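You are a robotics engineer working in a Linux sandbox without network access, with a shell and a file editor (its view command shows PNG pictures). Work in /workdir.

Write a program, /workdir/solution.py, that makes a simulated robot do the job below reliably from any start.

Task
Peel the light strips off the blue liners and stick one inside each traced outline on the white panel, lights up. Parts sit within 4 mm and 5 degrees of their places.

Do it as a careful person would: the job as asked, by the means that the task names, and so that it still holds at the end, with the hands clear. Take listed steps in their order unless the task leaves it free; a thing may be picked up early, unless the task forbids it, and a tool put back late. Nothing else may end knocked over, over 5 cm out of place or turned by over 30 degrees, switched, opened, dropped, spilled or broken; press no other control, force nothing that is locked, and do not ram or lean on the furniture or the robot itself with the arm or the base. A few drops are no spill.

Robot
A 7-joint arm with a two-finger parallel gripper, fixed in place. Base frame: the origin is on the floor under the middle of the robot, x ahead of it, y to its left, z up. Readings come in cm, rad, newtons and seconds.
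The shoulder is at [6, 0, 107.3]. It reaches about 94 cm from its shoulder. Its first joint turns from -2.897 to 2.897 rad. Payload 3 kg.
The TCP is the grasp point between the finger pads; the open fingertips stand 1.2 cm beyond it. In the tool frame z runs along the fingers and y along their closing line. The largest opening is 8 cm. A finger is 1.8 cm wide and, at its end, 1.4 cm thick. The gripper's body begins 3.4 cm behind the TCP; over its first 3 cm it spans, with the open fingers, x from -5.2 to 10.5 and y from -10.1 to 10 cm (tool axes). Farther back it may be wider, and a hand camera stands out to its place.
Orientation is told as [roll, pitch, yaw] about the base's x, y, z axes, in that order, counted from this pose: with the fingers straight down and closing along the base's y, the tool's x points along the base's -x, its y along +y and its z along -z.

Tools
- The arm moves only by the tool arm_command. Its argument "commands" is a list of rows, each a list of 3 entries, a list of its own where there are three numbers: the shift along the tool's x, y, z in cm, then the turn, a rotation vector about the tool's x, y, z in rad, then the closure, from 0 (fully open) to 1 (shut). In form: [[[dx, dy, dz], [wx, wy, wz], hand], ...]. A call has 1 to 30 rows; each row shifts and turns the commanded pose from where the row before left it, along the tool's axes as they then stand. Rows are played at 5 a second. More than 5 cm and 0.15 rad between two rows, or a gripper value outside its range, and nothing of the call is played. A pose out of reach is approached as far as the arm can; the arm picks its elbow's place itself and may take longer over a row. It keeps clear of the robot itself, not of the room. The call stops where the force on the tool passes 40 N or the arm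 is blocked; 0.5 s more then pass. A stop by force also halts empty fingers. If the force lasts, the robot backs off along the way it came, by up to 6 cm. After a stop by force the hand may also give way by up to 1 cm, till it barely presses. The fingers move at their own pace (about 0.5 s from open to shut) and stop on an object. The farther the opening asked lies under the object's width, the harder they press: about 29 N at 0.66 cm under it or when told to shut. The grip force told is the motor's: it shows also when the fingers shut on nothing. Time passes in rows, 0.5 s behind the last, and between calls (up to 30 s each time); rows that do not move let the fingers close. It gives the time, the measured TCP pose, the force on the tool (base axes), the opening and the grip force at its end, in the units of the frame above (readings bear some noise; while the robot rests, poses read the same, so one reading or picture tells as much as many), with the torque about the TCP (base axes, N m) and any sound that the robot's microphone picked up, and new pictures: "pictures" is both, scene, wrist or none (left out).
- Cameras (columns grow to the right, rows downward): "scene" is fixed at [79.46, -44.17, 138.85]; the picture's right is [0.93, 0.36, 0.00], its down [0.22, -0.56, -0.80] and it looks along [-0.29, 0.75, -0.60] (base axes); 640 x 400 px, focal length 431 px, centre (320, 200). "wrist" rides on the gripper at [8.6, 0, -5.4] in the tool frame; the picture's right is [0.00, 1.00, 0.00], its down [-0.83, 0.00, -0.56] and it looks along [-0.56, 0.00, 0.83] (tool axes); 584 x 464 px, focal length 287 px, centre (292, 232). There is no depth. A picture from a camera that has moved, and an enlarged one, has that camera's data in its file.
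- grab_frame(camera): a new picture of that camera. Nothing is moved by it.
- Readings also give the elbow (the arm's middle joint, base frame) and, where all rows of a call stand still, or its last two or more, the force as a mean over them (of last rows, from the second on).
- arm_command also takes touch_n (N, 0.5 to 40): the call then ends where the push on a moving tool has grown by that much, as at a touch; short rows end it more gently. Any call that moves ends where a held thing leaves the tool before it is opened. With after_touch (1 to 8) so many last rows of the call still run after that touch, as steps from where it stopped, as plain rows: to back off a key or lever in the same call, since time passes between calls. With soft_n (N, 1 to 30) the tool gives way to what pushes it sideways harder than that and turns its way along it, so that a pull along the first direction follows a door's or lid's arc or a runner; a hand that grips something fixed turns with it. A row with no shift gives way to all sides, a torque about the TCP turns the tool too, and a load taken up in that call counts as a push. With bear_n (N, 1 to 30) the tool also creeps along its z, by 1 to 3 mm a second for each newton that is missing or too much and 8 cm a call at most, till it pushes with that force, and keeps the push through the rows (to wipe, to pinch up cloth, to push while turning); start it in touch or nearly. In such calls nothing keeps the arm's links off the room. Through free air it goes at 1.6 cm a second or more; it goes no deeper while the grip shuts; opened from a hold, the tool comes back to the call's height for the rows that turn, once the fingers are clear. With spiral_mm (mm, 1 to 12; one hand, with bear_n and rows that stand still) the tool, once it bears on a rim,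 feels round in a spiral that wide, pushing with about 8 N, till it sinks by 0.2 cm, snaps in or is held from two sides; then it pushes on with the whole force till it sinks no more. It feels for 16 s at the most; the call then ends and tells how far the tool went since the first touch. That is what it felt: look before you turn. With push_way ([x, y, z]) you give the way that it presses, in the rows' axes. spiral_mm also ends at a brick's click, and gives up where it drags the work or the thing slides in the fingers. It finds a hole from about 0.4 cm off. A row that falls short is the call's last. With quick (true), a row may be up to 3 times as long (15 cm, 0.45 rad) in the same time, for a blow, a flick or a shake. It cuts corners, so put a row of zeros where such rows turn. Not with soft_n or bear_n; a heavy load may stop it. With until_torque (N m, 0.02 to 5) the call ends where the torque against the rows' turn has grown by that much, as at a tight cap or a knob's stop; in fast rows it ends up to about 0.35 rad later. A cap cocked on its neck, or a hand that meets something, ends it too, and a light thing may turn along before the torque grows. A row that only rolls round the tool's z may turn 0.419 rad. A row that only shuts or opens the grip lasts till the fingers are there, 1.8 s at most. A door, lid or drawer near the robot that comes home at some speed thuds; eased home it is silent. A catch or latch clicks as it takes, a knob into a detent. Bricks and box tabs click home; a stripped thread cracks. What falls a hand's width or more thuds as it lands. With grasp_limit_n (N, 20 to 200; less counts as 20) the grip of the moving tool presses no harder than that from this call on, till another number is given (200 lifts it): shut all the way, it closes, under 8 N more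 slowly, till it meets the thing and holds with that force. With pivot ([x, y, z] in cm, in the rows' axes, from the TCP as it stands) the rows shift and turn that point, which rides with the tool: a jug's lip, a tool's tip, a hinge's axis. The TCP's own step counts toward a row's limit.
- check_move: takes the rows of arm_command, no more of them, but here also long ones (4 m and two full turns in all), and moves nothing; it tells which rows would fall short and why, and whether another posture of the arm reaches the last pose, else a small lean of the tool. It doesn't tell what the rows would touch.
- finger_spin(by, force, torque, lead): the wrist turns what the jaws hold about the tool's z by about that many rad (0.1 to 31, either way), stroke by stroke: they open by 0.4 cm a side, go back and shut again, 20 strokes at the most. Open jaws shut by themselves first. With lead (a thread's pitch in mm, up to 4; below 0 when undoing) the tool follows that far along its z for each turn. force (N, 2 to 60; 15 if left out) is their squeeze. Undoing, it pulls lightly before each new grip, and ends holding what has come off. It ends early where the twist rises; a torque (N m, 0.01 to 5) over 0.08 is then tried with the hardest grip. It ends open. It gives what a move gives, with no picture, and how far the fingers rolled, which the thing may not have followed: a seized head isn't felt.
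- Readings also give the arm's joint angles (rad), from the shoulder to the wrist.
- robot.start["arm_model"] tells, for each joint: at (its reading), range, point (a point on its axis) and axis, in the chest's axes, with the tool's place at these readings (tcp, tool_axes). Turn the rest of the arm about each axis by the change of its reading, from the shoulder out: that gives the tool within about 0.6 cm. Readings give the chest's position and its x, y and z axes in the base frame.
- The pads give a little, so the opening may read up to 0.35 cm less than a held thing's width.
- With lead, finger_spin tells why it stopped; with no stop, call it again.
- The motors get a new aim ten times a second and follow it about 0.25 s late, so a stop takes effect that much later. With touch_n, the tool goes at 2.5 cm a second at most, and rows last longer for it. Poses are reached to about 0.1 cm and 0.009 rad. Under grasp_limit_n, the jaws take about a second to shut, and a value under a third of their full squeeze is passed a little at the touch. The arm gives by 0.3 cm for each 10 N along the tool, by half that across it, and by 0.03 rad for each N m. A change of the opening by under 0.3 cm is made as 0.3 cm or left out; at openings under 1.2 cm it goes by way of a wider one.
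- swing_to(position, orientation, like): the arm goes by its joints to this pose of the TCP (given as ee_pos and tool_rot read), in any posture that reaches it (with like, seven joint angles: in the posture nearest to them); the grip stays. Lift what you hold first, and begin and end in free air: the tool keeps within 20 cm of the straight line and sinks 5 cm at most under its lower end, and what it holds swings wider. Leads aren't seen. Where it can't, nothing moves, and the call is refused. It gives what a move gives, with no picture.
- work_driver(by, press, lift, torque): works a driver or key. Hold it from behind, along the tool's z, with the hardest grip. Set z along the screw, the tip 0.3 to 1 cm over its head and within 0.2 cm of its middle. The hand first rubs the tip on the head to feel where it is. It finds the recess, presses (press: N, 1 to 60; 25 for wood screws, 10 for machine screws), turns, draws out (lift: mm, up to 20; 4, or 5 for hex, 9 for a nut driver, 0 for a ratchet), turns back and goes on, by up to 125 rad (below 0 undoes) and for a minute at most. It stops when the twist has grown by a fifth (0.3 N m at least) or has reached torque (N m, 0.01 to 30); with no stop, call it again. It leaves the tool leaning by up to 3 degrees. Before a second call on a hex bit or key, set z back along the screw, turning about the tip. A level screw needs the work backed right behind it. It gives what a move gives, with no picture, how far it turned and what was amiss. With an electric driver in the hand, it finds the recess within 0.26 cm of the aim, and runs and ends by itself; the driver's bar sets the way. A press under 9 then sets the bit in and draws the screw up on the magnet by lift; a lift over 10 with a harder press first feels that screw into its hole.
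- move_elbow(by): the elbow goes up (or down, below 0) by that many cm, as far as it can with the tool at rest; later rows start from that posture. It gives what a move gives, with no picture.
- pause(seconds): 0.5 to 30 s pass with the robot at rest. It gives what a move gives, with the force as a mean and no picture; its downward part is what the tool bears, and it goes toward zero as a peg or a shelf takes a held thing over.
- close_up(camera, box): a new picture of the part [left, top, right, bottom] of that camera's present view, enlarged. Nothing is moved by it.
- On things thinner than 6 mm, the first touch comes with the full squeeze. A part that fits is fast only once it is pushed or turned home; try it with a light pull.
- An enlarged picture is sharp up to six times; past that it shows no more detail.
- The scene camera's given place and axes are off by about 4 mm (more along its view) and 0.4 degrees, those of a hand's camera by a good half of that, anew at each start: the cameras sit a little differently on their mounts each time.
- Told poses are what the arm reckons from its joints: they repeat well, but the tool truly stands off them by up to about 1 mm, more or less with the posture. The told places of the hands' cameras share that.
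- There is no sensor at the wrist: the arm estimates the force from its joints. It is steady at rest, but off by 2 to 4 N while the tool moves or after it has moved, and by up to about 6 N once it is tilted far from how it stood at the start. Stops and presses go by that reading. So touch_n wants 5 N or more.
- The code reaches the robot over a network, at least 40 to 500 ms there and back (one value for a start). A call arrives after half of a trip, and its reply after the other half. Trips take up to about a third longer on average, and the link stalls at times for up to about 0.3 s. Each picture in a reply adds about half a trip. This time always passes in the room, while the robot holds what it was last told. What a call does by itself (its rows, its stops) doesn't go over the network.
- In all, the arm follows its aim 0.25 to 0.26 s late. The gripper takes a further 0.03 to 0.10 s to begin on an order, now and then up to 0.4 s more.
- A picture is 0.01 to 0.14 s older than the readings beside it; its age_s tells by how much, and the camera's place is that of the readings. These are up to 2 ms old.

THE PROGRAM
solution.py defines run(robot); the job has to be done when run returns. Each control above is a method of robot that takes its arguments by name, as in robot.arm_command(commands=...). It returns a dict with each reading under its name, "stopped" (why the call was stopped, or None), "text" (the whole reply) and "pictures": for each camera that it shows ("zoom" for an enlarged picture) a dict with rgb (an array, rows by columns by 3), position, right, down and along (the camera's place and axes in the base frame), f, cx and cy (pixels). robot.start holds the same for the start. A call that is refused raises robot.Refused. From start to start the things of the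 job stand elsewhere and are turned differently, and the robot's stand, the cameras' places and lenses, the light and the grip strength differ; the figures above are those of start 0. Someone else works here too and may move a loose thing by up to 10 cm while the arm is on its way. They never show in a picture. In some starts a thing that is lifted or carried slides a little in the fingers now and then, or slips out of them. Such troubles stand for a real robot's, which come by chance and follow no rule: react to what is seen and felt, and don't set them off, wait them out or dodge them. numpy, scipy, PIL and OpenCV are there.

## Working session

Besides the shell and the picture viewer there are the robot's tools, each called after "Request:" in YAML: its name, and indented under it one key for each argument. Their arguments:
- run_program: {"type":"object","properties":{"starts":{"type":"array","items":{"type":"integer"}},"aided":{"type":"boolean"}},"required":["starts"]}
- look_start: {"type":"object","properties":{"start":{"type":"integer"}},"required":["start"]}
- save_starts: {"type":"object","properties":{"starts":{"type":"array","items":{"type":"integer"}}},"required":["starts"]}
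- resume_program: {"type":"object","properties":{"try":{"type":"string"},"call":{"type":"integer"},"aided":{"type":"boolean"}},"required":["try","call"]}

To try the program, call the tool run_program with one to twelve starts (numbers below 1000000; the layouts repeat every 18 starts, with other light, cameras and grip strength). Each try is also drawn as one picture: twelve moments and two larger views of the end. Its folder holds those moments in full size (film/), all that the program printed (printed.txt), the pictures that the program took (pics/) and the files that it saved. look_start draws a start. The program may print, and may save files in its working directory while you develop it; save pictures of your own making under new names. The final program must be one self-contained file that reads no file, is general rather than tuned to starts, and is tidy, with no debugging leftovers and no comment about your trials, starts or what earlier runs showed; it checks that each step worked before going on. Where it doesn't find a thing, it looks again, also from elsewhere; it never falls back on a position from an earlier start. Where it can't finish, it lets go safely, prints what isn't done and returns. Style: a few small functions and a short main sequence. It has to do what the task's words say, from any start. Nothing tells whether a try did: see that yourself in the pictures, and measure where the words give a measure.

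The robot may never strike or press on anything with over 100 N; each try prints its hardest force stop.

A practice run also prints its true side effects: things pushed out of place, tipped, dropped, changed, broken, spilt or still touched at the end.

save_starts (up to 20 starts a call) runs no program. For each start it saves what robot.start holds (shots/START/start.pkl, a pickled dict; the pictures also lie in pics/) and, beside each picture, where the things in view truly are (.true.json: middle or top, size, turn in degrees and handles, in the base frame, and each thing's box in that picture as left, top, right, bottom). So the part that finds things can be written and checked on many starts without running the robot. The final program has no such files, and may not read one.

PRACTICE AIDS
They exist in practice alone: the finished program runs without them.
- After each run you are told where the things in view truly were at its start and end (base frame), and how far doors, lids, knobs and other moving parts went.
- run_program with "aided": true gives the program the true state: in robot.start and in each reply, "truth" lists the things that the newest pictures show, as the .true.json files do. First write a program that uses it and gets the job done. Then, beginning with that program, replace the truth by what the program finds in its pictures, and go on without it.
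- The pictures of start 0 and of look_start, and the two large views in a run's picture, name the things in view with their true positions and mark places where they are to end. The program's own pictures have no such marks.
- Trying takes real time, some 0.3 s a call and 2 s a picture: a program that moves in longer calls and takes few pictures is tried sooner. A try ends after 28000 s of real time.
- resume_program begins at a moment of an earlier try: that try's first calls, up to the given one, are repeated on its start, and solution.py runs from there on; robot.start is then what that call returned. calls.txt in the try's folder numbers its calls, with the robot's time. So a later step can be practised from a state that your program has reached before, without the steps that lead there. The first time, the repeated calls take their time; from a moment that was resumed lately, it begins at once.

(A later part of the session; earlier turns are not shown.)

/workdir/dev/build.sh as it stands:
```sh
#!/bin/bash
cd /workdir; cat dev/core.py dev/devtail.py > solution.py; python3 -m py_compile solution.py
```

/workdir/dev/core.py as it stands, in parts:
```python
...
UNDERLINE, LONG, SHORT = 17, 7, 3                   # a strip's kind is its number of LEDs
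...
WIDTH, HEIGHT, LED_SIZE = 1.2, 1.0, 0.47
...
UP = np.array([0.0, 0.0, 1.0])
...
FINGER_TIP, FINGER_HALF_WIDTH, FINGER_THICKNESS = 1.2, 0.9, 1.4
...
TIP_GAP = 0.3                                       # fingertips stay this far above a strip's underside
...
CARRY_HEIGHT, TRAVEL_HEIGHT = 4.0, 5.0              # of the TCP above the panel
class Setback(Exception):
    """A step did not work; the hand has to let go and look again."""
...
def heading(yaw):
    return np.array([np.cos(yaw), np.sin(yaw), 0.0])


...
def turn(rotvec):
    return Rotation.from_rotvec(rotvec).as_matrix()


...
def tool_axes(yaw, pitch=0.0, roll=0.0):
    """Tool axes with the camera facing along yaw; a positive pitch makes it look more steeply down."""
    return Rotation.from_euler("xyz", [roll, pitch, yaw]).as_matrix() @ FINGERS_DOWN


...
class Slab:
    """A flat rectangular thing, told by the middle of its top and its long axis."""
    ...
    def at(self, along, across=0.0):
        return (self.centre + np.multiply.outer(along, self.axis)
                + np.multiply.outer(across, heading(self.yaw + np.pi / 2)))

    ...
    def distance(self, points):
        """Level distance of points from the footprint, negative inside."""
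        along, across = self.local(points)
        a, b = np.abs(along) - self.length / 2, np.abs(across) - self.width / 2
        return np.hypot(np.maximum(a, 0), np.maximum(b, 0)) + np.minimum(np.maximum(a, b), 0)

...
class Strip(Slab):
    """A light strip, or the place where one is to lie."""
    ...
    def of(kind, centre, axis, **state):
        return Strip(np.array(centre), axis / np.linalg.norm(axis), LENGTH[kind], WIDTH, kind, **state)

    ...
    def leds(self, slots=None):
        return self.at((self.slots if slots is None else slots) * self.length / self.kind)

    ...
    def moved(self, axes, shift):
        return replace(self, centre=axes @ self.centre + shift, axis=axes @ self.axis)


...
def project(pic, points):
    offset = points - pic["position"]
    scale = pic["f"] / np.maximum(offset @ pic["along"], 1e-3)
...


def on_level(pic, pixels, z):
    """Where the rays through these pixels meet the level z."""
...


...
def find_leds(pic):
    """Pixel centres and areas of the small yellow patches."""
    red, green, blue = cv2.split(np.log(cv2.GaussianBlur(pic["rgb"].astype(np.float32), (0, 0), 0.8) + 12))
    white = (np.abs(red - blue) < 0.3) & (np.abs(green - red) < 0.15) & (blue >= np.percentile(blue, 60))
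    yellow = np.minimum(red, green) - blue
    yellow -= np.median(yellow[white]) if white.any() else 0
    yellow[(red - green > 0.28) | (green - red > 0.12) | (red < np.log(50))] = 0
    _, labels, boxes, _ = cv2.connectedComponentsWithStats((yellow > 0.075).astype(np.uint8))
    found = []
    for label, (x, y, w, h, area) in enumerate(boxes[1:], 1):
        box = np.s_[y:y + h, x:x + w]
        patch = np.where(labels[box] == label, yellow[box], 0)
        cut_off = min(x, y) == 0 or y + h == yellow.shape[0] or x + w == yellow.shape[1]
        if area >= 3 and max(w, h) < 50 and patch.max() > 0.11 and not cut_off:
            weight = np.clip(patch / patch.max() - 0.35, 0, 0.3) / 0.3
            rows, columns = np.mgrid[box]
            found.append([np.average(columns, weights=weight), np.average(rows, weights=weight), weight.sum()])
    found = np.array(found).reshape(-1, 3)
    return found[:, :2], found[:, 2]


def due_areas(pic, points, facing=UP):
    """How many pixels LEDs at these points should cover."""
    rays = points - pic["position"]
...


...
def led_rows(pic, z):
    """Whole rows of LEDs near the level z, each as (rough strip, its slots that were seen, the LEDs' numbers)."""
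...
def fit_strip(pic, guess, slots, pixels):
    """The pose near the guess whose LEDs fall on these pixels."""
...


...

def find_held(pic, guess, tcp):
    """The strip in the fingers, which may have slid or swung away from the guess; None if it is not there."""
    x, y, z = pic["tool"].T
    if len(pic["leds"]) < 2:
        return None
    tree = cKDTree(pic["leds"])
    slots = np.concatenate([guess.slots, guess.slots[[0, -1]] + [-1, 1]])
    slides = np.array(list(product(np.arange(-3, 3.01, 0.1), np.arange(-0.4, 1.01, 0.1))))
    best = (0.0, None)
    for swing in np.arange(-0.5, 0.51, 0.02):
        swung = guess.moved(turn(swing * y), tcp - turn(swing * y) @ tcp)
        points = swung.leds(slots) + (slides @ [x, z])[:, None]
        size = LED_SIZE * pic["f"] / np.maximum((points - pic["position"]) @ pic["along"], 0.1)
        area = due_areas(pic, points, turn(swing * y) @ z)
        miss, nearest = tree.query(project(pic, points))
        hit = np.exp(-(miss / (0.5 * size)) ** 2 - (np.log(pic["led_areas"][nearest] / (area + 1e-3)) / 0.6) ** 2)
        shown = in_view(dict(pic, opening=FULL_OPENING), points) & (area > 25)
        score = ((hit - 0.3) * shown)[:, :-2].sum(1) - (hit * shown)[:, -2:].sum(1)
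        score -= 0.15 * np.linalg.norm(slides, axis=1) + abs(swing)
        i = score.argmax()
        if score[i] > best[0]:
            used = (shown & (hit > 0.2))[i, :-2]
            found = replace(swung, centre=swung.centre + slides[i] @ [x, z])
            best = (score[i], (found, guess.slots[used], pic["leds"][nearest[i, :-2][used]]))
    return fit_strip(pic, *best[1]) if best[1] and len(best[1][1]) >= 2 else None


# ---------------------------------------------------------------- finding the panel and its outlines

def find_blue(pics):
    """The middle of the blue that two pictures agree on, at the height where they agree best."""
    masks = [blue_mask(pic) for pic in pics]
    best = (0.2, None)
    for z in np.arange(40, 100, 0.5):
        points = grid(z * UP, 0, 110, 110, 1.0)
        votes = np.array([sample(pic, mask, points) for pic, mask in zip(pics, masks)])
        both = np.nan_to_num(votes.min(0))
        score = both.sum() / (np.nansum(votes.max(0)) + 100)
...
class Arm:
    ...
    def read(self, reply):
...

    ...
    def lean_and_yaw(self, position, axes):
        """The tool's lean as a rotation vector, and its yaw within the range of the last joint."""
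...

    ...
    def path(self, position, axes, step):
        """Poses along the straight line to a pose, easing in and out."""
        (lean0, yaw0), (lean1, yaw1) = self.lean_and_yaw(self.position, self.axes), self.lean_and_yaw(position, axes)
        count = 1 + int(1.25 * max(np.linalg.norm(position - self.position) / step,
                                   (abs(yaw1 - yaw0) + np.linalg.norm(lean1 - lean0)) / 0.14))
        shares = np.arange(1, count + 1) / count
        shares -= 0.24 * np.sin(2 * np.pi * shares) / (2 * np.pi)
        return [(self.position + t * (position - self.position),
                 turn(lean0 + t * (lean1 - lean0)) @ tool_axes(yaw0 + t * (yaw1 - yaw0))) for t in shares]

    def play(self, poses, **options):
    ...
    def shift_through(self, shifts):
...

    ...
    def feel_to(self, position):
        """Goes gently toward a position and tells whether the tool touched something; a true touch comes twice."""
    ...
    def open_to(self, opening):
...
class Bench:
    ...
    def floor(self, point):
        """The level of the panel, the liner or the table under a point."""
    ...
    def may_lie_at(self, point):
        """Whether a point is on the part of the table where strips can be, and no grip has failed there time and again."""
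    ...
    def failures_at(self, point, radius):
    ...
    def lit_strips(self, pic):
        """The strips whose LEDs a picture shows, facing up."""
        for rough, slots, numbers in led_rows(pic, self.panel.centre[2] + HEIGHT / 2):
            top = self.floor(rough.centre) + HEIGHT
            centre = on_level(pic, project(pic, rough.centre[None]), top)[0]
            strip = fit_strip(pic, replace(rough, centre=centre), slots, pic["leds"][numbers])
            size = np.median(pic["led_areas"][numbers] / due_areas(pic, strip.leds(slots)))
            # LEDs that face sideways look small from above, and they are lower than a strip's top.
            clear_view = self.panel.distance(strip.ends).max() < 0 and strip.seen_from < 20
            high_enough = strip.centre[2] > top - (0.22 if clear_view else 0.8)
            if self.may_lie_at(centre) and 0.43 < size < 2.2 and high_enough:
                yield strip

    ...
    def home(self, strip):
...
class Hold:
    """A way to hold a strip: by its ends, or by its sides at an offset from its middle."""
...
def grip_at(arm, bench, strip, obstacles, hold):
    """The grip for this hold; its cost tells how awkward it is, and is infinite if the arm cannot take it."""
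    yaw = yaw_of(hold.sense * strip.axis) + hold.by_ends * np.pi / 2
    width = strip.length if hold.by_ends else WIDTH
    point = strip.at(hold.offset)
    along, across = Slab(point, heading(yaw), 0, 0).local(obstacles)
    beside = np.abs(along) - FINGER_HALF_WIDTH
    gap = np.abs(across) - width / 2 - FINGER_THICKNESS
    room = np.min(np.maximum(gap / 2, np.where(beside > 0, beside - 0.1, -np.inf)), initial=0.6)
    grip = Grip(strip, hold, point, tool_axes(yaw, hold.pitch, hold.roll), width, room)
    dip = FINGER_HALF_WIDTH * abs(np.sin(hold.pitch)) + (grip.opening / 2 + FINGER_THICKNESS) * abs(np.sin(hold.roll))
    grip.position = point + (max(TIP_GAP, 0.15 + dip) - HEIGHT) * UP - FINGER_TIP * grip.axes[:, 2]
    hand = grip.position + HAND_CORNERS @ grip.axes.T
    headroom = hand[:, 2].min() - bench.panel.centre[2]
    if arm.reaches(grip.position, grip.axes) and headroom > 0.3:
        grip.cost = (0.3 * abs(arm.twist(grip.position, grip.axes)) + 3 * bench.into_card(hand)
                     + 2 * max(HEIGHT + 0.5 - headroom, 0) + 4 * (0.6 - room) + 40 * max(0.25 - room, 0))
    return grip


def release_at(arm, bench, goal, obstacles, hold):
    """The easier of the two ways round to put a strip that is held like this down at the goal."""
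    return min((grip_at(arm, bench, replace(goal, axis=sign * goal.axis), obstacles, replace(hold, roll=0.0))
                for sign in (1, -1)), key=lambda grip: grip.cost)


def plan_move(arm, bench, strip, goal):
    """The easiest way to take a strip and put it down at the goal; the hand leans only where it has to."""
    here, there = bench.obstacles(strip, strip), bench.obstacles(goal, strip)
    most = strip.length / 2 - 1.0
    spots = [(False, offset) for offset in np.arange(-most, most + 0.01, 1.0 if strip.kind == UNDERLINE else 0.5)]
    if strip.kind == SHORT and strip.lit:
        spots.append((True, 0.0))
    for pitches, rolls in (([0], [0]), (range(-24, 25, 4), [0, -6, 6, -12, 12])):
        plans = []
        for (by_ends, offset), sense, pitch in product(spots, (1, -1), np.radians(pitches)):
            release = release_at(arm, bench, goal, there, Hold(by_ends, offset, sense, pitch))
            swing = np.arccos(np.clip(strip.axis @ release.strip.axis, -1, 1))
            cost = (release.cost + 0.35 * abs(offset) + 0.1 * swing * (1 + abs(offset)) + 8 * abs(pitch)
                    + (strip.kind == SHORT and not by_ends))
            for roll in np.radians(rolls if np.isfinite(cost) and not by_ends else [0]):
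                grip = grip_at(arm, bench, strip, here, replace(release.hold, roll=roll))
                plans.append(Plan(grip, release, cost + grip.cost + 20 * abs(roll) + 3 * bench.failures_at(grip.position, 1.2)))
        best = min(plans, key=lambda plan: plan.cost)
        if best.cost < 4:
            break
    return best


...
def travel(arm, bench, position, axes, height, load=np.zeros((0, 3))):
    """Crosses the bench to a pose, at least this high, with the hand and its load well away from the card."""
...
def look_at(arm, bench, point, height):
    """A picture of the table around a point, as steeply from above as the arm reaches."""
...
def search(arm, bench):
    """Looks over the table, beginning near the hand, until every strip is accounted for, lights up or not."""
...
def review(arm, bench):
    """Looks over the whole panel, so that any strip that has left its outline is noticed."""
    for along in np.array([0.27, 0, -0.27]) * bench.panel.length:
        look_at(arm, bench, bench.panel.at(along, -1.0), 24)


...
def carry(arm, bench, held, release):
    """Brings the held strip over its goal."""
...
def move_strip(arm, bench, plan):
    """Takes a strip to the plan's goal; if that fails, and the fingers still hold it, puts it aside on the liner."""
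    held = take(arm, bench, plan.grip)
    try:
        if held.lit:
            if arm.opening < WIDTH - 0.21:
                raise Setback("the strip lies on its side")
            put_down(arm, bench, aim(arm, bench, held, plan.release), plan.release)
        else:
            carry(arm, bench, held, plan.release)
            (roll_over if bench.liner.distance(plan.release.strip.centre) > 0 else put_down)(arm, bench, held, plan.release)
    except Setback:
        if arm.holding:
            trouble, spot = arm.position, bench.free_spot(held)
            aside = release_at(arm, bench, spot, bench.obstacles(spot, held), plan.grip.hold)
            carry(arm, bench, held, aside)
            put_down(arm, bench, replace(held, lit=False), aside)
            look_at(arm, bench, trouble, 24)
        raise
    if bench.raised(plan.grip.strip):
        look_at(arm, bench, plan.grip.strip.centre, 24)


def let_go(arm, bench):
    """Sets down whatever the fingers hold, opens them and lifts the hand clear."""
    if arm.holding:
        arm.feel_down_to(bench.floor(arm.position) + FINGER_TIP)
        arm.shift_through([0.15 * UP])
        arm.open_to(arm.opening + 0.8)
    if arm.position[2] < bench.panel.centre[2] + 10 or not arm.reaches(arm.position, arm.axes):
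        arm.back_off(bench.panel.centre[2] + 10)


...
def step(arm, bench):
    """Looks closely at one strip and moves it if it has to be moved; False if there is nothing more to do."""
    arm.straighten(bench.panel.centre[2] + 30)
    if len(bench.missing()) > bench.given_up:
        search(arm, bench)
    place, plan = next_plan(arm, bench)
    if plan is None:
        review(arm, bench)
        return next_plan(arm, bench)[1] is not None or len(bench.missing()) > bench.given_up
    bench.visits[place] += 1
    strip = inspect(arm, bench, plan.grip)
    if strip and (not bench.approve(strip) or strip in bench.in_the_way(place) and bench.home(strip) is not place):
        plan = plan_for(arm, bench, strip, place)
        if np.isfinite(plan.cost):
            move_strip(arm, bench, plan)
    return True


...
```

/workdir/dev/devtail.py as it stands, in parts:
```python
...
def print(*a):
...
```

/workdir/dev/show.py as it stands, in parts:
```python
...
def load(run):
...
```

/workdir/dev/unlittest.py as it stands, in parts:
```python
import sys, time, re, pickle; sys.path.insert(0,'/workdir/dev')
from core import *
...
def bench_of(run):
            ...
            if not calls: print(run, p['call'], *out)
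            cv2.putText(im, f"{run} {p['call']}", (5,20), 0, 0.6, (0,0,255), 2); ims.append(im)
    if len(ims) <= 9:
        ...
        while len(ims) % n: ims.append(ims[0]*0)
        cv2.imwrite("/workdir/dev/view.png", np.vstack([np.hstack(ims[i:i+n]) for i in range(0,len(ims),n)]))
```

```bash
cd /workdir; awk -F'[][ ]' '$2>=245 && $2<=258' runs/021_start49/log.txt | sed -E 's/stops so far[^|]*//; s/stopped in row ([0-9]+): the force on the tool/R\1/' | cut -c1-190; python3 - <<'E'
import sys; sys.path.insert(0,'/workdir/dev')
from unlittest import *
ims=[]
def draw(run,call):
    P=load(run); b=bench_of(run); p=min(P,key=lambda p:abs(p['call']-call)); im=p['rgb'][...,::-1].copy()
    for q in p['leds']: cv2.circle(im,tuple(int(x+.5) for x in q),2,(0,0,255),1)
    for s,slots,n in led_rows(p,75.5):
        top=b.floor(s.centre)+1; c=on_level(p,project(p,s.centre[None]),top)[0]; f=fit_strip(p,replace(s,centre=c),slots,p['leds'][n])
        print(run,p['call'],s.kind,f.centre,len(n),'size',np.median(p['led_areas'][n]/due_areas(p,f.leds(slots))).round(2),'from',round(s.seen_from))
    cv2.putText(im,f"{run} {p['call']}",(5,20),0,0.6,(0,0,255),2); ims.append(im)
draw('021_start51',1297); draw('021_start51',1300); draw('021_start48',266)
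P=load('021_start47'); b=bench_of('021_start47')
for p in P[:10]:
    if any(s.kind==3 and np.linalg.norm(s.centre[:2]-[67.3,11.4])<2 for s,_,_ in led_rows(p,75.5)): c=p['call']
draw('021_start47',c)
cv2.imwrite('dev/view.png',np.vstack([np.hstack(ims[:2]),np.hstack(ims[2:])]))
E
```

```text
[246 344s] INSPECT 3[ 75.06 -21.6   75.84] yaw 89.9 slope -0.1 lit  | err [-0.04 -0.1  -0.16] -0.1 tilt 0 misfit 0.05 map 13 
[247 347s]   cmd 9 [41.97, -22.68, 81.48] [0.0, -0.003, -0.125] F [0.4, -1.2, -1.3] op 6.19 q [-0.614, 0.208, 0.047, 2.639, -0.026, 0.291, -0.419] 
[249 348s] INSPECT 3[ 42.04 -22.68  74.85] yaw 82.7 slope 0.1 lit  | err [-0.06 -0.08 -0.15] -0.3 tilt 0 misfit 23.73 map 13 
[249 348s] TAKE 3[ 42.04 -22.68  74.85] yaw 82.7 slope 0.1 cost 0.2 ends room 0.6 offset 0.0 pitch 0 roll 0 goal PLACE 3[ 70.15 -21.64  75.84] yaw 90.0 slope -0.0 room 0.6
[250 350s]   cmd 1 [42.05, -22.72, 77.87] [0.002, 0.003, -0.127] F [-1.2, 0.1, -1.7] op 6.19 q [-0.602, 0.328, 0.03, 2.608, -0.044, 0.209, -0.403] 
[251 351s]   cmd 1 [42.0, -22.63, 77.3] [0.002, 0.003, -0.126] F [-1.5, 0.9, -1.6] op 6.19 q [-0.599, 0.347, 0.028, 2.606, -0.045, 0.194, -0.401] 
[252 352s]   cmd 1 [42.09, -22.66, 76.72] [0.0, -0.003, -0.134] F [-0.9, 0.7, -1.3] op 6.19 q [-0.595, 0.368, 0.024, 2.602, -0.044, 0.168, -0.394] 
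[253 354s]   cmd 7 [42.0, -22.71, 75.49] [0.0, -0.005, -0.134] F [-0.2, 0.5, -0.6] op 6.23 q [-0.595, 0.408, 0.021, 2.592, -0.045, 0.138, -0.394] |R7 passed its limit at 40 N (the readings a
[254 355s]   cmd 1 [41.99, -22.7, 75.49] [0.0, -0.003, -0.134] F [-0.4, 0.7, -1.4] op 6.19 q [-0.595, 0.408, 0.021, 2.592, -0.045, 0.138, -0.396] |R1 changed by as much as was asked; the com
[255 356s]   cmd 1 [41.97, -22.7, 75.6] [0.0, -0.005, -0.136] F [-0.5, 0.6, -1.3] op 6.19 q [-0.593, 0.405, 0.019, 2.594, -0.047, 0.14, -0.394] 
[256 358s]   cmd 1 [41.97, -22.7, 75.58] [0.0, -0.003, -0.134] F [-0.3, 0.6, -1.3] op 4.87 q [-0.593, 0.405, 0.019, 2.594, -0.047, 0.14, -0.394] 
[257 359s]   cmd 2 [42.02, -22.72, 78.9] [0.0, -0.003, -0.136] F [-0.5, -0.6, -2.2] op 4.87 q [-0.604, 0.295, 0.031, 2.621, -0.037, 0.222, -0.401] 
[258 362s]   cmd 8 [70.06, -21.66, 78.92] [-0.004, -0.005, -0.007] F [-0.1, 0.6, -0.6] op 4.87 q [-0.382, 0.777, 0.063, 1.681, -0.072, 0.681, -0.276] 
021_start51 1300 7 [48.6 51.1 75.9] 7 size 0.86 from 29
021_start51 1300 3 [57.7 37.5 75.3] 3 size 1.08 from 33
021_start47 8 7 [37.8 39.5 75.3] 7 size 0.79 from 25
021_start47 8 7 [40.8 36.5 75.3] 7 size 0.77 from 27
021_start47 8 7 [47.9 32.4 75.2] 7 size 0.96 from 32
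021_start47 8 7 [49.7 27.6 75.2] 7 size 1.1 from 35
021_start47 8 7 [59.3 13.5 75. ] 7 size 2.08 from 48
021_start47 8 7 [72.3 20.  75.9] 7 size 1.16 from 54
021_start47 8 3 [43.8 34.7 75.2] 3 size 0.83 from 29
021_start47 8 3 [58.  24.5 75.2] 3 size 1.69 from 41
021_start47 8 3 [67.1 11.7 74.8] 3 size 1.48 from 54
```

View /workdir/dev/view.png

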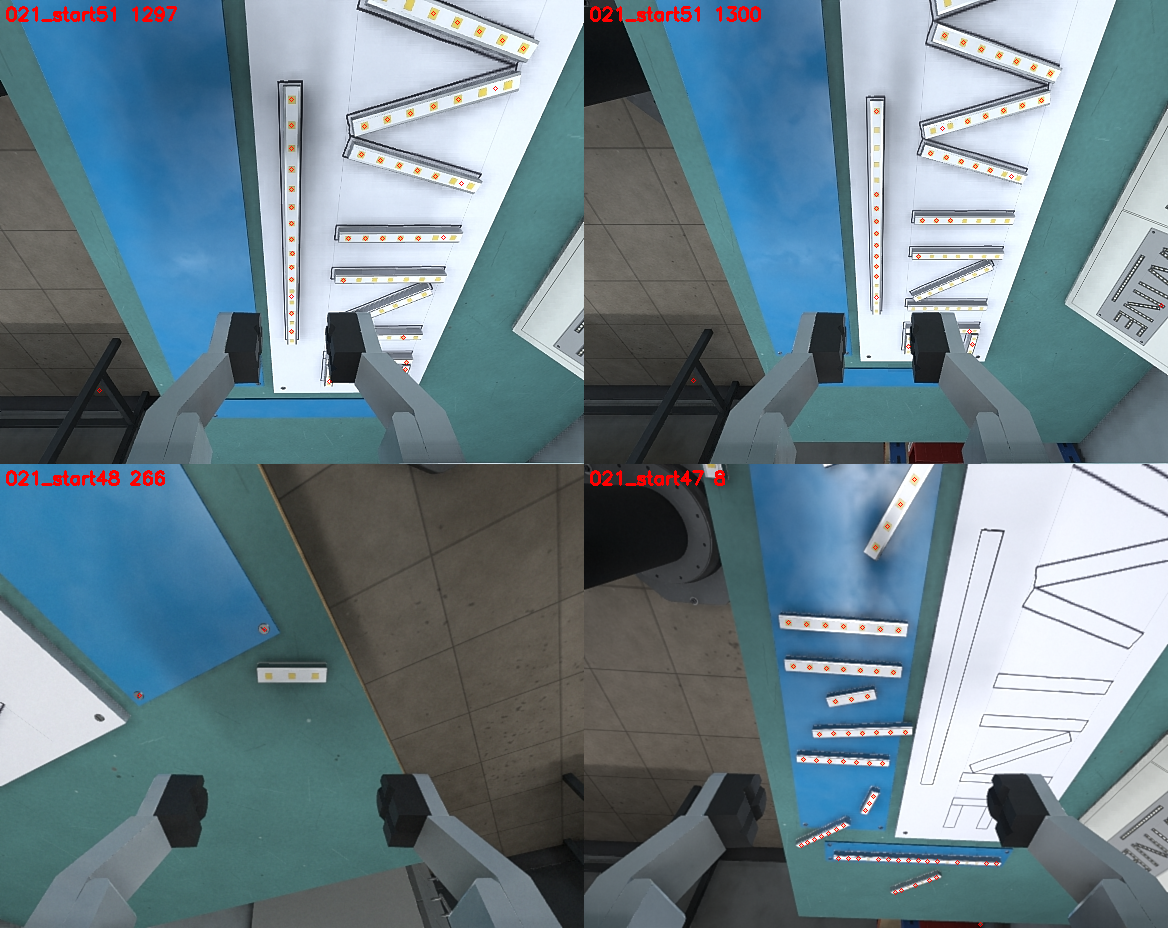

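```bash
cd /workdir; python3 - <<'E'
import sys; sys.path.insert(0,'/workdir/dev')
from unlittest import *
np.set_printoptions(precision=2)
ims=[]
for run,call,pts in (('021_start51',1300,[(292,130),(292,139),(292,148),(380,220),(388,220),(320,300)]),('021_start48',266,[(270,212),(281,212),(292,212),(40,260),(450,150)]),('021_start51',1297,[(292,125),(292,137),(483,92),(496,88)])):
    p=min(load(run),key=lambda p:abs(p['call']-call))
    red, green, blue = cv2.split(np.log(cv2.GaussianBlur(p["rgb"].astype(np.float32), (0, 0), 0.8) + 12))
    white = (np.abs(red - blue) < 0.3) & (np.abs(green - red) < 0.15) & (blue >= np.percentile(blue, 60))
    y=np.minimum(red,green)-blue
    print(run,call,'white ref',np.median(y[white]).round(3),white.mean().round(3))
    for u,v in pts: print('  ',p['rgb'][v,u],'y',y[v,u].round(2),'g-r',(green-red)[v,u].round(2))
    ims.append(np.clip(128+300*(y-np.median(y[white])),0,255).astype(np.uint8))
cv2.imwrite('dev/view.png',np.hstack(ims[:2]))
E
```

```text
021_start51 1300 white ref -0.102 0.278
   [227 214 149] y 0.32 g-r -0.05
   [233 243 254] y -0.08 g-r 0.04
   [233 222 158] y 0.29 g-r -0.04
   [233 216 114] y 0.49 g-r -0.06
   [243 254 255] y -0.04 g-r 0.04
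   [255 255 255] y -0.05 g-r 0.02
021_start48 266 white ref -0.119 0.104
   [164 148  78] y 0.51 g-r -0.09
   [170 174 176] y -0.04 g-r 0.02
   [170 153  81] y 0.54 g-r -0.09
   [220 223 229] y -0.04 g-r 0.01
   [87 82 73] y 0.09 g-r -0.06
021_start51 1297 white ref -0.111 0.298
   [174 162  82] y 0.59 g-r -0.07
   [172 181 192] y -0.1 g-r 0.05
   [238 219 101] y 0.7 g-r -0.08
   [243 253 254] y -0.04 g-r 0.04
```

View /workdir/dev/view.png

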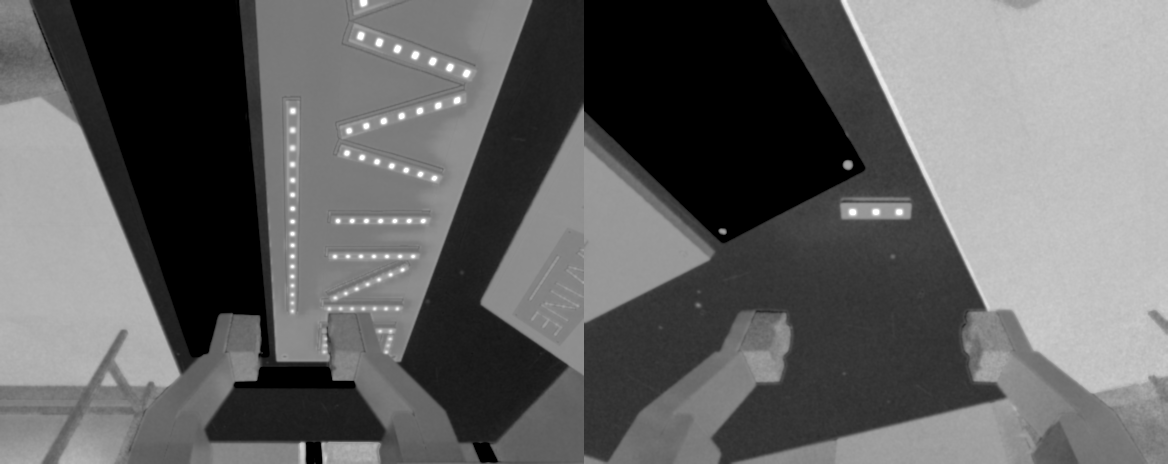

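```bash
cd /workdir; python3 - <<'E'
import re,glob,collections
import numpy as np
takes=collections.Counter()
for f in sorted(glob.glob('runs/0[12]*/log.txt')):
    run=f.split('/')[1]
    if run[:3] not in ('009','010','016','017','020','021') or run=='020_start6': continue
    last=None; n=0; prev=''
    for l in open(f):
        m=re.search(r'\[(\d+) .*TAKE (\d+)\[.*?(ends|side) room.*pitch (-?\d+)',l)
        if m: last=(m[2],m[3],m[4]); c0=int(m[1]); takes[last[:2]]+=1; n+=1; first=True
        if 'cmd' in l and 'left the tool' in l:
            print(run,'take',n,last,'call+',int(l[1:].split()[0])-c0,'DROP',re.search(r'cmd (\d+)',l)[1],re.search(r'row \d+',l)[0],'op',re.search(r'op (\S+)',prev)[1],'->',re.search(r'op (\S+)',l)[1])
        if 'cmd' in l: prev=l
        m=re.search(r'HELD.*slid \[([^]]*)\] \[([^]]*)\]',l)
        if m and last:
            s,a=np.array(m[1].split(),float),np.array(m[2].split(),float)
            if np.linalg.norm(s)>0.35 or np.abs(a).max()>3: print(run,'take',n,last,'slid',s,a,re.search(r'err \[[^]]*\] \S+ tilt \d+',l)[0] if 'err' in l else '')
print(takes)
E
```

```text
Traceback (most recent call last):
  File "<stdin>", line 12, in <module>
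NameError: name 'c0' is not defined
```

```bash
cd /workdir; cat > dev/slips.py <<'E'
import re,glob,collections,sys
import numpy as np
takes=collections.Counter()
for f in sorted(glob.glob('runs/*/log.txt')):
    run=f.split('/')[1]
    if run[:3] not in sys.argv[1:] or run=='020_start6': continue
    last=None; n=0; prev=''; c0=0
    for l in open(f):
        m=re.search(r'\[(\d+) .*TAKE (\d+)\[.*?(ends|side) room.*pitch (-?\d+)',l)
        if m: last=(m[2],m[3],m[4]); c0=int(m[1]); takes[last[:2]]+=1; n+=1
        if 'cmd' in l and 'left the tool' in l:
            print(run,'take',n,last,'call+',int(l[1:].split()[0])-c0,'DROP',re.search(r'cmd (\d+)',l)[1],re.search(r'row \d+',l)[0],'op',re.search(r'op (\S+)',prev)[1],'->',re.search(r'op (\S+)',l)[1])
        if 'cmd' in l: prev=l
        m=re.search(r'HELD.*slid \[([^]]*)\] \[([^]]*)\]',l)
        if m and last:
            s,a=np.array(m[1].split(),float),np.array(m[2].split(),float)
            if np.linalg.norm(s)>0.35 or np.abs(a).max()>3: print(run,'take',n,last,'slid',s,a,re.search(r'err \[[^]]*\] \S+ tilt \d+',l)[0] if 'err' in l else '')
print(takes)
E
python3 dev/slips.py 016 017 020 021 | cut -c1-150
```

```text
017_start2 take 10 ('3', 'ends', '0') slid [-0.04  0.01 -0.04] [14.3   2.29 -7.42] err [-0.04  0.01 -0.14] -14.6 tilt 0
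017_start2 take 10 ('3', 'ends', '0') slid [ 0.46  0.04 -0.29] [-3.3  -0.59 -1.18] err [-0.24 -0.34  0.13] -10.7 tilt 7
017_start2 take 10 ('3', 'ends', '0') slid [-0.29 -0.04  0.25] [-6.17 -1.37  4.65] err [-0.08 -0.18 -0.04] -4.4 tilt 8
017_start2 take 11 ('3', 'ends', '0') slid [-0.09 -0.    0.  ] [14.88  2.46 -7.57] err [ 0.01  0.01 -0.14] -15.3 tilt 0
017_start2 take 11 ('3', 'ends', '0') slid [ 0.46 -0.01 -0.29] [-6.74 -1.41  0.22] err [-0.22 -0.46  0.12] -8.0 tilt 8
017_start2 take 11 ('3', 'ends', '0') call+ 11 DROP 2 row 2 op 4.91 -> 0.0
017_start2 take 12 ('3', 'ends', '0') slid [ 0.02 -0.01 -0.03] [ 4.91  0.28 -3.24] err [-0.13  0.02 -0.07] -4.7 tilt 0
017_start2 take 13 ('3', 'ends', '0') slid [ 0.   -0.   -0.08] [15.5   2.73 -7.93] err [-0.1   0.02 -0.1 ] -15.8 tilt 0
017_start2 take 13 ('3', 'ends', '0') slid [0.01 0.03 0.04] [-11.69  -2.54   5.35] err [ 0.   -0.01 -0.14] -4.3 tilt 8
017_start2 take 13 ('3', 'ends', '0') slid [ 0.04 -0.09 -0.07] [-16.26   1.53   8.95] err [-0.09 -0.1  -0.03] 12.8 tilt 3
017_start2 take 14 ('3', 'ends', '0') slid [-0.02  0.02 -0.02] [-3.76 -0.19  2.25] err [-0.09  0.   -0.12] -3.6 tilt 0
017_start2 take 16 ('3', 'ends', '0') call+ 8 DROP 2 row 1 op 4.94 -> 0.0
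017_start9 take 13 ('17', 'side', '-8') slid [ 3.25 -0.05 -0.54] [-0.06  0.81 -0.33] err [-2.37  2.35 -0.19] -0.2 tilt 3
017_start9 take 13 ('17', 'side', '-8') slid [-1.57 -0.02  0.23] [0.03 0.05 0.18] err [-1.24  1.19 -0.16] 0.1 tilt 3
017_start9 take 13 ('17', 'side', '-8') slid [-1.55  0.02  0.22] [0.02 0.02 0.12] err [-0.17  0.08 -0.16] 0.1 tilt 2
020_start3 take 10 ('3', 'ends', '0') call+ 7 DROP 15 row 4 op 4.88 -> 0.0
020_start5 take 13 ('3', 'ends', '0') call+ 8 DROP 17 row 1 op 4.95 -> 0.0
020_start7 take 13 ('17', 'side', '0') slid [ 1.61 -0.02 -0.02] [0.   0.2  0.19] err [-1.17  1.02 -0.2 ] 0.3 tilt 1
021_start46 take 5 ('7', 'side', '0') call+ 8 DROP 14 row 14 op 1.1 -> 0.0
021_start46 take 11 ('3', 'ends', '24') call+ 5 DROP 2 row 2 op 4.9 -> 0.0
021_start46 take 13 ('3', 'ends', '-4') slid [-0.07 -0.01  0.03] [-7.83 -0.74  4.64] err [ 0.06  0.11 -0.14] -8.5 tilt 0
021_start46 take 13 ('3', 'ends', '-4') slid [ 0.17 -0.07 -0.13] [12.31  0.51 -7.09] err [ 0.02 -0.13  0.  ] 4.6 tilt 4
021_start46 take 13 ('3', 'ends', '-4') slid [-0.01  0.04  0.09] [-4.72  0.22  2.44] err [ 0.02 -0.05 -0.11] 0.2 tilt 2
021_start46 take 17 ('17', 'side', '-12') slid [ 0.92 -0.06  0.21] [ 1.25 -0.1   5.34] err [-0.69  0.64 -0.44] -0.1 tilt 1
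021_start47 take 13 ('7', 'side', '0') slid [-0.03 -0.05  0.27] [ 0.15 -0.35  4.08] err [ 0.    0.04 -0.11] -0.3 tilt 4
021_start48 take 10 ('3', 'ends', '0') slid [ 0.04 -0.02  0.03] [ 1.33 -0.2  -3.36] err [ 0.04 -0.14 -0.02] -1.6 tilt 5
021_start49 take 12 ('3', 'ends', '0') call+ 6 DROP 14 row 5 op 4.93 -> 0.0
021_start51 take 9 ('3', 'ends', '0') call+ 7 DROP 9 row 9 op 4.93 -> 0.0
021_start51 take 13 ('7', 'side', '0') slid [ 0.03 -0.02  0.21] [ 0.11  0.31 -3.29] err [ 0.09 -0.1  -0.14] 0.2 tilt 3
021_start51 take 14 ('17', 'side', '0') slid [ 1.71  0.01 -0.02] [-0.   -0.17  0.06] err [-1.09  1.11 -0.11] -0.1 tilt 0
021_start51 take 18 ('17', 'side', '0') slid [1.68 0.01 0.02] [-0.   -0.19 -0.08] err [-1.07  1.12 -0.1 ] 0.0 tilt 0
021_start51 take 24 ('7', 'side', '0') call+ 6 DROP 15 row 14 op 1.12 -> 0.0
021_start51 take 28 ('7', 'side', '0') slid [ 0.05 -0.01  0.19] [ 0.09 -0.2  -3.03] err [ 0.06 -0.05 -0.12] 0.1 tilt 3
021_start53 take 11 ('3', 'ends', '0') call+ 6 DROP 15 row 15 op 4.93 -> 0.0
Counter({('7', 'side'): 220, ('3', 'ends'): 69, ('17', 'side'): 22, ('3', 'side'): 10})
```

```bash
cd /workdir; cp dev/core.py dev/core_v3.py; python3 - <<'E'
s=open('dev/core.py').read()
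def sub(a,b,n=1):
    global s
    assert s.count(a)==n,(a,s.count(a))
    s=s.replace(a,b)
def between(a,b,new):
    global s
    i=s.index(a); j=s.index(b,i); s=s[:i]+new+s[j:]

between('''    _, labels, boxes, _ = cv2.connectedComponentsWithStats((yellow > 0.075)''','''    found = np.array(found).reshape(-1, 3)''','''    found = []
    for level in 0.06 * 1.2 ** np.arange(14):       # each patch is cut out at about half of its own peak
        _, labels, boxes, _ = cv2.connectedComponentsWithStats((yellow > level).astype(np.uint8))
        for label in np.flatnonzero((boxes[:, 4] >= 2) & (boxes[:, 2:4].max(1) < 50)):
            x, y, w, h, _ = boxes[label]
            box = np.s_[y - 1:y + h + 1, x - 1:x + w + 1]
            if min(x, y) > 0 and y + h < yellow.shape[0] and x + w < yellow.shape[1]:
                peak = yellow[box][labels[box] == label].max()
                if 0.45 <= level / peak < 0.54:
                    weight = np.clip(yellow[box] / peak - 0.35, 0, 0.3) / 0.3
                    rows, columns = np.mgrid[box]
                    found.append([np.average(columns, weights=weight), np.average(rows, weights=weight), weight.sum()])
''')

between('def find_held(','# ---------------------------------------------------------------- finding the panel','''def find_held(pic, guess, tcp):
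    """The strip in the fingers, which may have slid or swung a little between the pads; None if it is not there."""
    x, y, z = pic["tool"].T

    def slipped(change):
        axes = turn(change[2] * y + change[4] * z)
        return guess.moved(axes, tcp - axes @ tcp + change[0] * x + change[1] * z + change[3] * y)

    def likeness(points):
        """How well each LED in the picture matches each of these points, in place and size."""
        size = LED_SIZE * pic["f"] / np.maximum((points - pic["position"]) @ pic["along"], 0.1)
        miss = np.linalg.norm(project(pic, points)[..., None, :] - pixels, axis=-1) / size[..., None]
        return np.exp(-(miss / 0.3) ** 2 - (np.log(areas / (0.8 * due_areas(pic, points)[..., None] + 1)) / 0.8) ** 2)

    near = guess.distance(on_level(pic, pic["leds"], guess.centre[2])) < 1.5
    pixels, areas = pic["leds"][near], pic["led_areas"][near]
    if len(pixels) < 2:
        return None
    slides = np.array(list(product(np.arange(-0.8, 0.81, 0.05), np.arange(-0.3, 0.61, 0.05))))
    options = []
    for swing in np.arange(-0.25, 0.251, 0.01):
        score = likeness(slipped([0, 0, swing, 0, 0]).leds() + (slides @ [x, z])[:, None]).max(1).sum(1)
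        score -= 0.5 * np.linalg.norm(slides, axis=1) + 3 * abs(swing)
        options.append((score.max(), *slides[score.argmax()], swing, 0, 0))
    change = np.array(max(options)[1:])
    match = likeness(slipped(change).leds())
    used = match.max(1) > 0.25
    if used.sum() < 2:
        return None

    def residuals(change):
        seen = (project(pic, slipped(change).leds()[used]) - pixels[match.argmax(1)[used]]) / 0.5
        return np.concatenate([seen.ravel(), change / [0.15, 0.08, 0.015, 0.1, 0.008]])
    return slipped(least_squares(residuals, change, loss="soft_l1", x_scale="jac").x)


''')

sub('''        """Poses along the straight line to a pose, easing in and out."""
        (lean0, yaw0), (lean1, yaw1) = self.lean_and_yaw(self.position, self.axes), self.lean_and_yaw(position, axes)
        count = 1 + int(1.25 * max(np.linalg.norm(position - self.position) / step,
                                   (abs(yaw1 - yaw0) + np.linalg.norm(lean1 - lean0)) / 0.14))
        shares = np.arange(1, count + 1) / count
        shares -= 0.24 * np.sin(2 * np.pi * shares) / (2 * np.pi)
        return [(self.position + t * (position - self.position),
                 turn(lean0 + t * (lean1 - lean0)) @ tool_axes(yaw0 + t * (yaw1 - yaw0))) for t in shares]
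''','''        """Poses along the straight line to a pose, easing in and out; a loaded hand's lean turns with it, so the load stays level."""
        (lean0, yaw0), (lean1, yaw1) = self.lean_and_yaw(self.position, self.axes), self.lean_and_yaw(position, axes)
        swing = (yaw1 - yaw0) * UP * self.holding
        lean1 = turn(-swing) @ lean1
        count = 1 + int(1.25 * max(np.linalg.norm(position - self.position) / step,
                                   (abs(yaw1 - yaw0) + np.linalg.norm(lean1 - lean0)) / 0.14))
        shares = np.arange(1, count + 1) / count
        shares -= 0.24 * np.sin(2 * np.pi * shares) / (2 * np.pi)
        return [(self.position + t * (position - self.position),
                 turn(turn(t * swing) @ (lean0 + t * (lean1 - lean0))) @ tool_axes(yaw0 + t * (yaw1 - yaw0))) for t in shares]
''')

sub('''            if self.may_lie_at(centre) and 0.43 < size < 2.2 and high_enough:''','''            steep_enough = pic["position"][2] - top > 0.5 * strip.seen_from
            if self.may_lie_at(centre) and 0.43 < size < 2.2 and high_enough and steep_enough:''')

sub('''    grip.position = point + (max(TIP_GAP, 0.15 + dip) - HEIGHT) * UP - FINGER_TIP * grip.axes[:, 2]
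''','''    tips = max(point[2] - HEIGHT + max(TIP_GAP, 0.15 + dip), bench.liner.centre[2] + 0.2)
    grip.position = np.append(point[:2], tips) - FINGER_TIP * grip.axes[:, 2]
''')
between('def release_at(','def plan_move(','''def release_at(arm, bench, strip, goal, obstacles, hold):
    """The easier of the two ways round to put a strip that is held like this down at the goal."""
    grips = [grip_at(arm, bench, replace(goal, axis=sign * goal.axis), obstacles, replace(hold, roll=0.0)) for sign in (1, -1)]
    for grip in grips:
        grip.cost += 0.1 * (1 + abs(hold.offset)) * np.arccos(np.clip(strip.axis @ grip.strip.axis, -1, 1))
    return min(grips, key=lambda grip: grip.cost)


''')
sub('''            release = release_at(arm, bench, goal, there, Hold(by_ends, offset, sense, pitch))
            swing = np.arccos(np.clip(strip.axis @ release.strip.axis, -1, 1))
            cost = (release.cost + 0.35 * abs(offset) + 0.1 * swing * (1 + abs(offset)) + 8 * abs(pitch)
                    + (strip.kind == SHORT and not by_ends))
''','''            release = release_at(arm, bench, strip, goal, there, Hold(by_ends, offset, sense, pitch))
            cost = release.cost + 0.35 * abs(offset) + 8 * abs(pitch) + 1.5 * by_ends
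''')
sub('''            aside = release_at(arm, bench, spot, bench.obstacles(spot, held), plan.grip.hold)
            carry(''','''            aside = release_at(arm, bench, held.moved(arm.axes, trouble), spot, bench.obstacles(spot, held), plan.grip.hold)
            carry(''')
sub('''def let_go(arm, bench):''','''def push_clear(arm, bench, strip):
    """Pushes a strip that is too hemmed in for a grip along its length, with a corner of the shut fingers."""
    obstacles, stroke, options = bench.obstacles(strip, strip), 4.0, []
    for way, side, sense, pitch in product((1, -1), (1, -1), (1, -1), (0.0, -0.2, 0.2)):
        start = strip.at(-way * (strip.length / 2 + FINGER_HALF_WIDTH + 0.5), side * (FINGER_THICKNESS - 0.25))
        ahead = way * stroke * heading(strip.yaw)
        lanes = (Slab(start + ahead / 2, strip.axis, stroke + 2 * FINGER_HALF_WIDTH, 2 * FINGER_THICKNESS),
                 Slab(strip.at(way * strip.length / 2) + ahead / 2, strip.axis, stroke, WIDTH))
        room = sum(lane.distance(obstacles).min(initial=0.3) for lane in lanes)
        astray = min(bench.panel.distance(lanes[1].centre), bench.liner.distance(lanes[1].centre))
        grip = grip_at(arm, bench, replace(strip, centre=start), obstacles[:0], Hold(False, 0.0, sense, pitch))
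        cost = grip.cost - 20 * room + 2 * max(astray, 0) + 4 * abs(pitch) + 3 * bench.failures_at(grip.position, 1.0)
        options.append((cost, grip, ahead))
    _, grip, ahead = min(options, key=lambda option: option[0])
    bench.failed_grips.append(grip.position)
    travel(arm, bench, grip.position + 2.0 * UP, grip.axes, TRAVEL_HEIGHT)
    arm.open_to(0.1)
    if arm.feel_to(grip.position):
        raise Setback("a finger came down on something")
    arm.feel_to(grip.position + ahead)
    strip.centre = strip.centre + arm.position - grip.position
    arm.shift_through([-0.1 * ahead, 2.0 * UP - 0.1 * ahead])
    look_at(arm, bench, strip.centre, 24)


def let_go(arm, bench):''')
sub('''        if np.isfinite(plan.cost):
            move_strip(arm, bench, plan)
''','''        if plan.grip.room < 0.1:
            push_clear(arm, bench, strip)
        elif np.isfinite(plan.cost):
            move_strip(arm, bench, plan)
''')
sub('''    """Looks over the whole panel, so that any strip that has left its outline is noticed."""
''','''    """Looks at what seems left over, and over the whole panel, so that any strip that has left its outline is noticed."""
    for strip in [s for s in bench.strips if not bench.home(s)]:
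        look_at(arm, bench, strip.centre, 24)
''')
open('dev/core.py','w').write(s)
E
cat > dev/heldtest.py <<'E'
import sys, re, time; sys.path.insert(0,'/workdir/dev')
from core import *
from show import load
np.set_printoptions(suppress=True, precision=2, linewidth=200)
R=[]
for run in sys.argv[1:]:
    P={p['call']:p for p in load(run)}
    for l in open(f'/workdir/runs/{run}/log.txt'):
        m=re.match(r'\[(\d+) .*HELD (\d+)\[([^]]*)\] yaw (\S+) slope (\S+) .*slid \[([^]]*)\] \[([^]]*)\]',l)
        if 'TAKE' in l: first=True
        if not m or not first: continue
        first=False
        p=P[int(m[1])]; v=lambda k: np.array(m[k].split(),float)
        sl=np.radians(float(m[5])); ax=heading(np.radians(float(m[4])))*np.sqrt(1-sl**2)+sl*UP
        g=Strip.of(int(m[2]),v(3)-p['tool']@v(6),ax-p['tool']@np.radians(v(7)))
        p['leds'],p['led_areas']=find_leds(p)
        t0=time.time(); f=find_held(p,g,p['tcp']); dt=time.time()-t0
        T=min((t for t in p['truth'] if abs(t['size'][0]-g.length)<.1),key=lambda t:np.linalg.norm(t['centre']-g.centre))
        if f is None: print(run,m[1],g.kind,'NONE',T['tilt']); continue
        def e(s):
            d=s.centre-T['centre']-0.5*UP
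            return [d@heading(s.yaw),d@heading(s.yaw+np.pi/2),d[2],(np.degrees(s.yaw)-T['yaw']+90)%180-90,abs(np.degrees(s.axis[2]))-T['tilt']]
        old=Strip.of(g.kind,v(3),ax)
        R.append((g.kind,e(g),e(old),e(f),dt))
        if (np.abs(e(f))>[.25,.25,.3,2.5,2.5]).any() or T['tilt']>2: print(run,m[1],g.kind,'tilt',T['tilt'],'guess',np.array(e(g)),'new',np.array(e(f)))
for k in (3,7,17):
    for name,i in (('guess',1),('old',2),('new',3)):
        A=np.array([r[i] for r in R if r[0]==k]); print(k,name,len(A),'rms',np.sqrt((A**2).mean(0)),'max',np.abs(A).max(0))
print('cpu',np.mean([r[4] for r in R]))
E
python3 dev/heldtest.py $(ls runs | grep "^0\(17\|20\|21\)" | grep -v 020_start6)
```

```text
017_start0 284 3 tilt 3 guess [-0.33 -0.02  0.22 -0.67 -2.87] new [-0.48  0.03  0.21 -0.59 -2.54]
017_start0 452 17 tilt 5 guess [ 0.03 -0.08 -0.1   0.25 -4.88] new [-0.07 -0.04 -0.13 -0.32 -4.82]
017_start2 150 7 tilt 4 guess [-0.07  0.03 -0.25  0.24 -3.64] new [ 0.   -0.02 -0.19  0.43 -2.87]
017_start9 241 3 tilt 12 guess [  0.05   0.03  -0.21  -1.79 -11.78] new [  0.09   0.04  -0.14  -2.46 -11.97]
017_start9 337 17 tilt 3 guess [-0.04  0.09 -0.22 -1.01 -2.96] new [-0.06  0.03 -0.16 -0.3  -2.66]
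020_start5 245 3 tilt 4 guess [ 0.05  0.03 -0.12 -2.13 -3.96] new [ 0.03  0.05 -0.08 -2.79 -3.96]
020_start7 79 7 tilt 0 guess [ 0.06 -0.15 -0.3   0.24  0.24] new [ 0.04 -0.12 -0.3   0.33  0.13]
020_start7 123 7 tilt 0 guess [ 0.05 -0.09 -0.34  0.32  0.12] new [-0.01 -0.1  -0.34  0.42  0.17]
020_start7 170 7 tilt 0 guess [-0.08 -0.1  -0.29 -0.55  0.11] new [-0.08 -0.09 -0.31 -0.33  0.32]
020_start7 192 7 tilt 0 guess [-0.02 -0.02 -0.3   0.31  0.18] new [-0.08 -0.02 -0.31  0.3   0.02]
020_start7 214 7 tilt 1 guess [-0.08 -0.07 -0.36 -0.02 -0.92] new [-0.05 -0.04 -0.31  0.   -0.98]
020_start7 238 3 tilt 0 guess [ 0.05 -0.16 -0.33  0.03  0.02] new [ 0.05 -0.16 -0.33  0.03  0.02]
020_start7 263 3 tilt 0 guess [-0.04  0.06 -0.36  0.6   0.26] new [-0.03  0.07 -0.31  0.54  0.27]
020_start7 286 3 tilt 1 guess [-0.08  0.05 -0.31 -0.53 -0.85] new [-0.06  0.08 -0.3  -0.37 -0.85]
021_start47 326 7 tilt 4 guess [-0.    0.08  0.16  0.06 -3.92] new [-0.03  0.03 -0.07 -0.27  0.19]
021_start48 249 3 tilt 5 guess [-0.11  0.03  0.01 -2.94 -4.66] new [-0.11  0.05 -0.03 -3.71 -4.66]
021_start51 368 7 tilt 3 guess [ 0.02 -0.11  0.07 -0.14 -2.99] new [-0.01 -0.13 -0.13  0.15  0.15]
021_start51 1116 7 tilt 3 guess [ 0.13  0.02  0.07  0.28 -2.97] new [ 0.07  0.01 -0.11  0.12 -0.1 ]
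021_start53 227 3 tilt 6 guess [ 0.04 -0.07 -0.24 -2.24 -5.79] new [ 0.01 -0.04 -0.26 -2.7  -5.79]
3 guess 65 rms [0.07 0.06 0.16 0.62 1.87] max [ 0.33  0.16  0.36  2.94 11.78]
3 old 65 rms [0.1  0.07 0.15 3.62 2.37] max [ 0.54  0.17  0.35 15.8  10.  ]
3 new 65 rms [0.09 0.06 0.15 0.77 1.88] max [ 0.48  0.16  0.33  3.71 11.97]
7 guess 183 rms [0.06 0.07 0.15 0.24 0.66] max [0.19 0.18 0.36 0.67 3.92]
7 old 183 rms [0.05 0.08 0.16 0.24 0.46] max [0.16 0.22 0.34 0.5  2.7 ]
7 new 183 rms [0.06 0.08 0.15 0.23 0.46] max [0.15 0.21 0.34 0.53 2.87]
17 guess 22 rms [0.08 0.06 0.14 0.3  1.32] max [0.15 0.13 0.22 1.01 4.88]
17 old 22 rms [0.94 0.06 0.17 0.2  1.56] max [3.34 0.11 0.44 0.4  4.8 ]
17 new 22 rms [0.07 0.06 0.13 0.2  1.28] max [0.15 0.11 0.21 0.35 4.82]
cpu 0.10656116803487142
```

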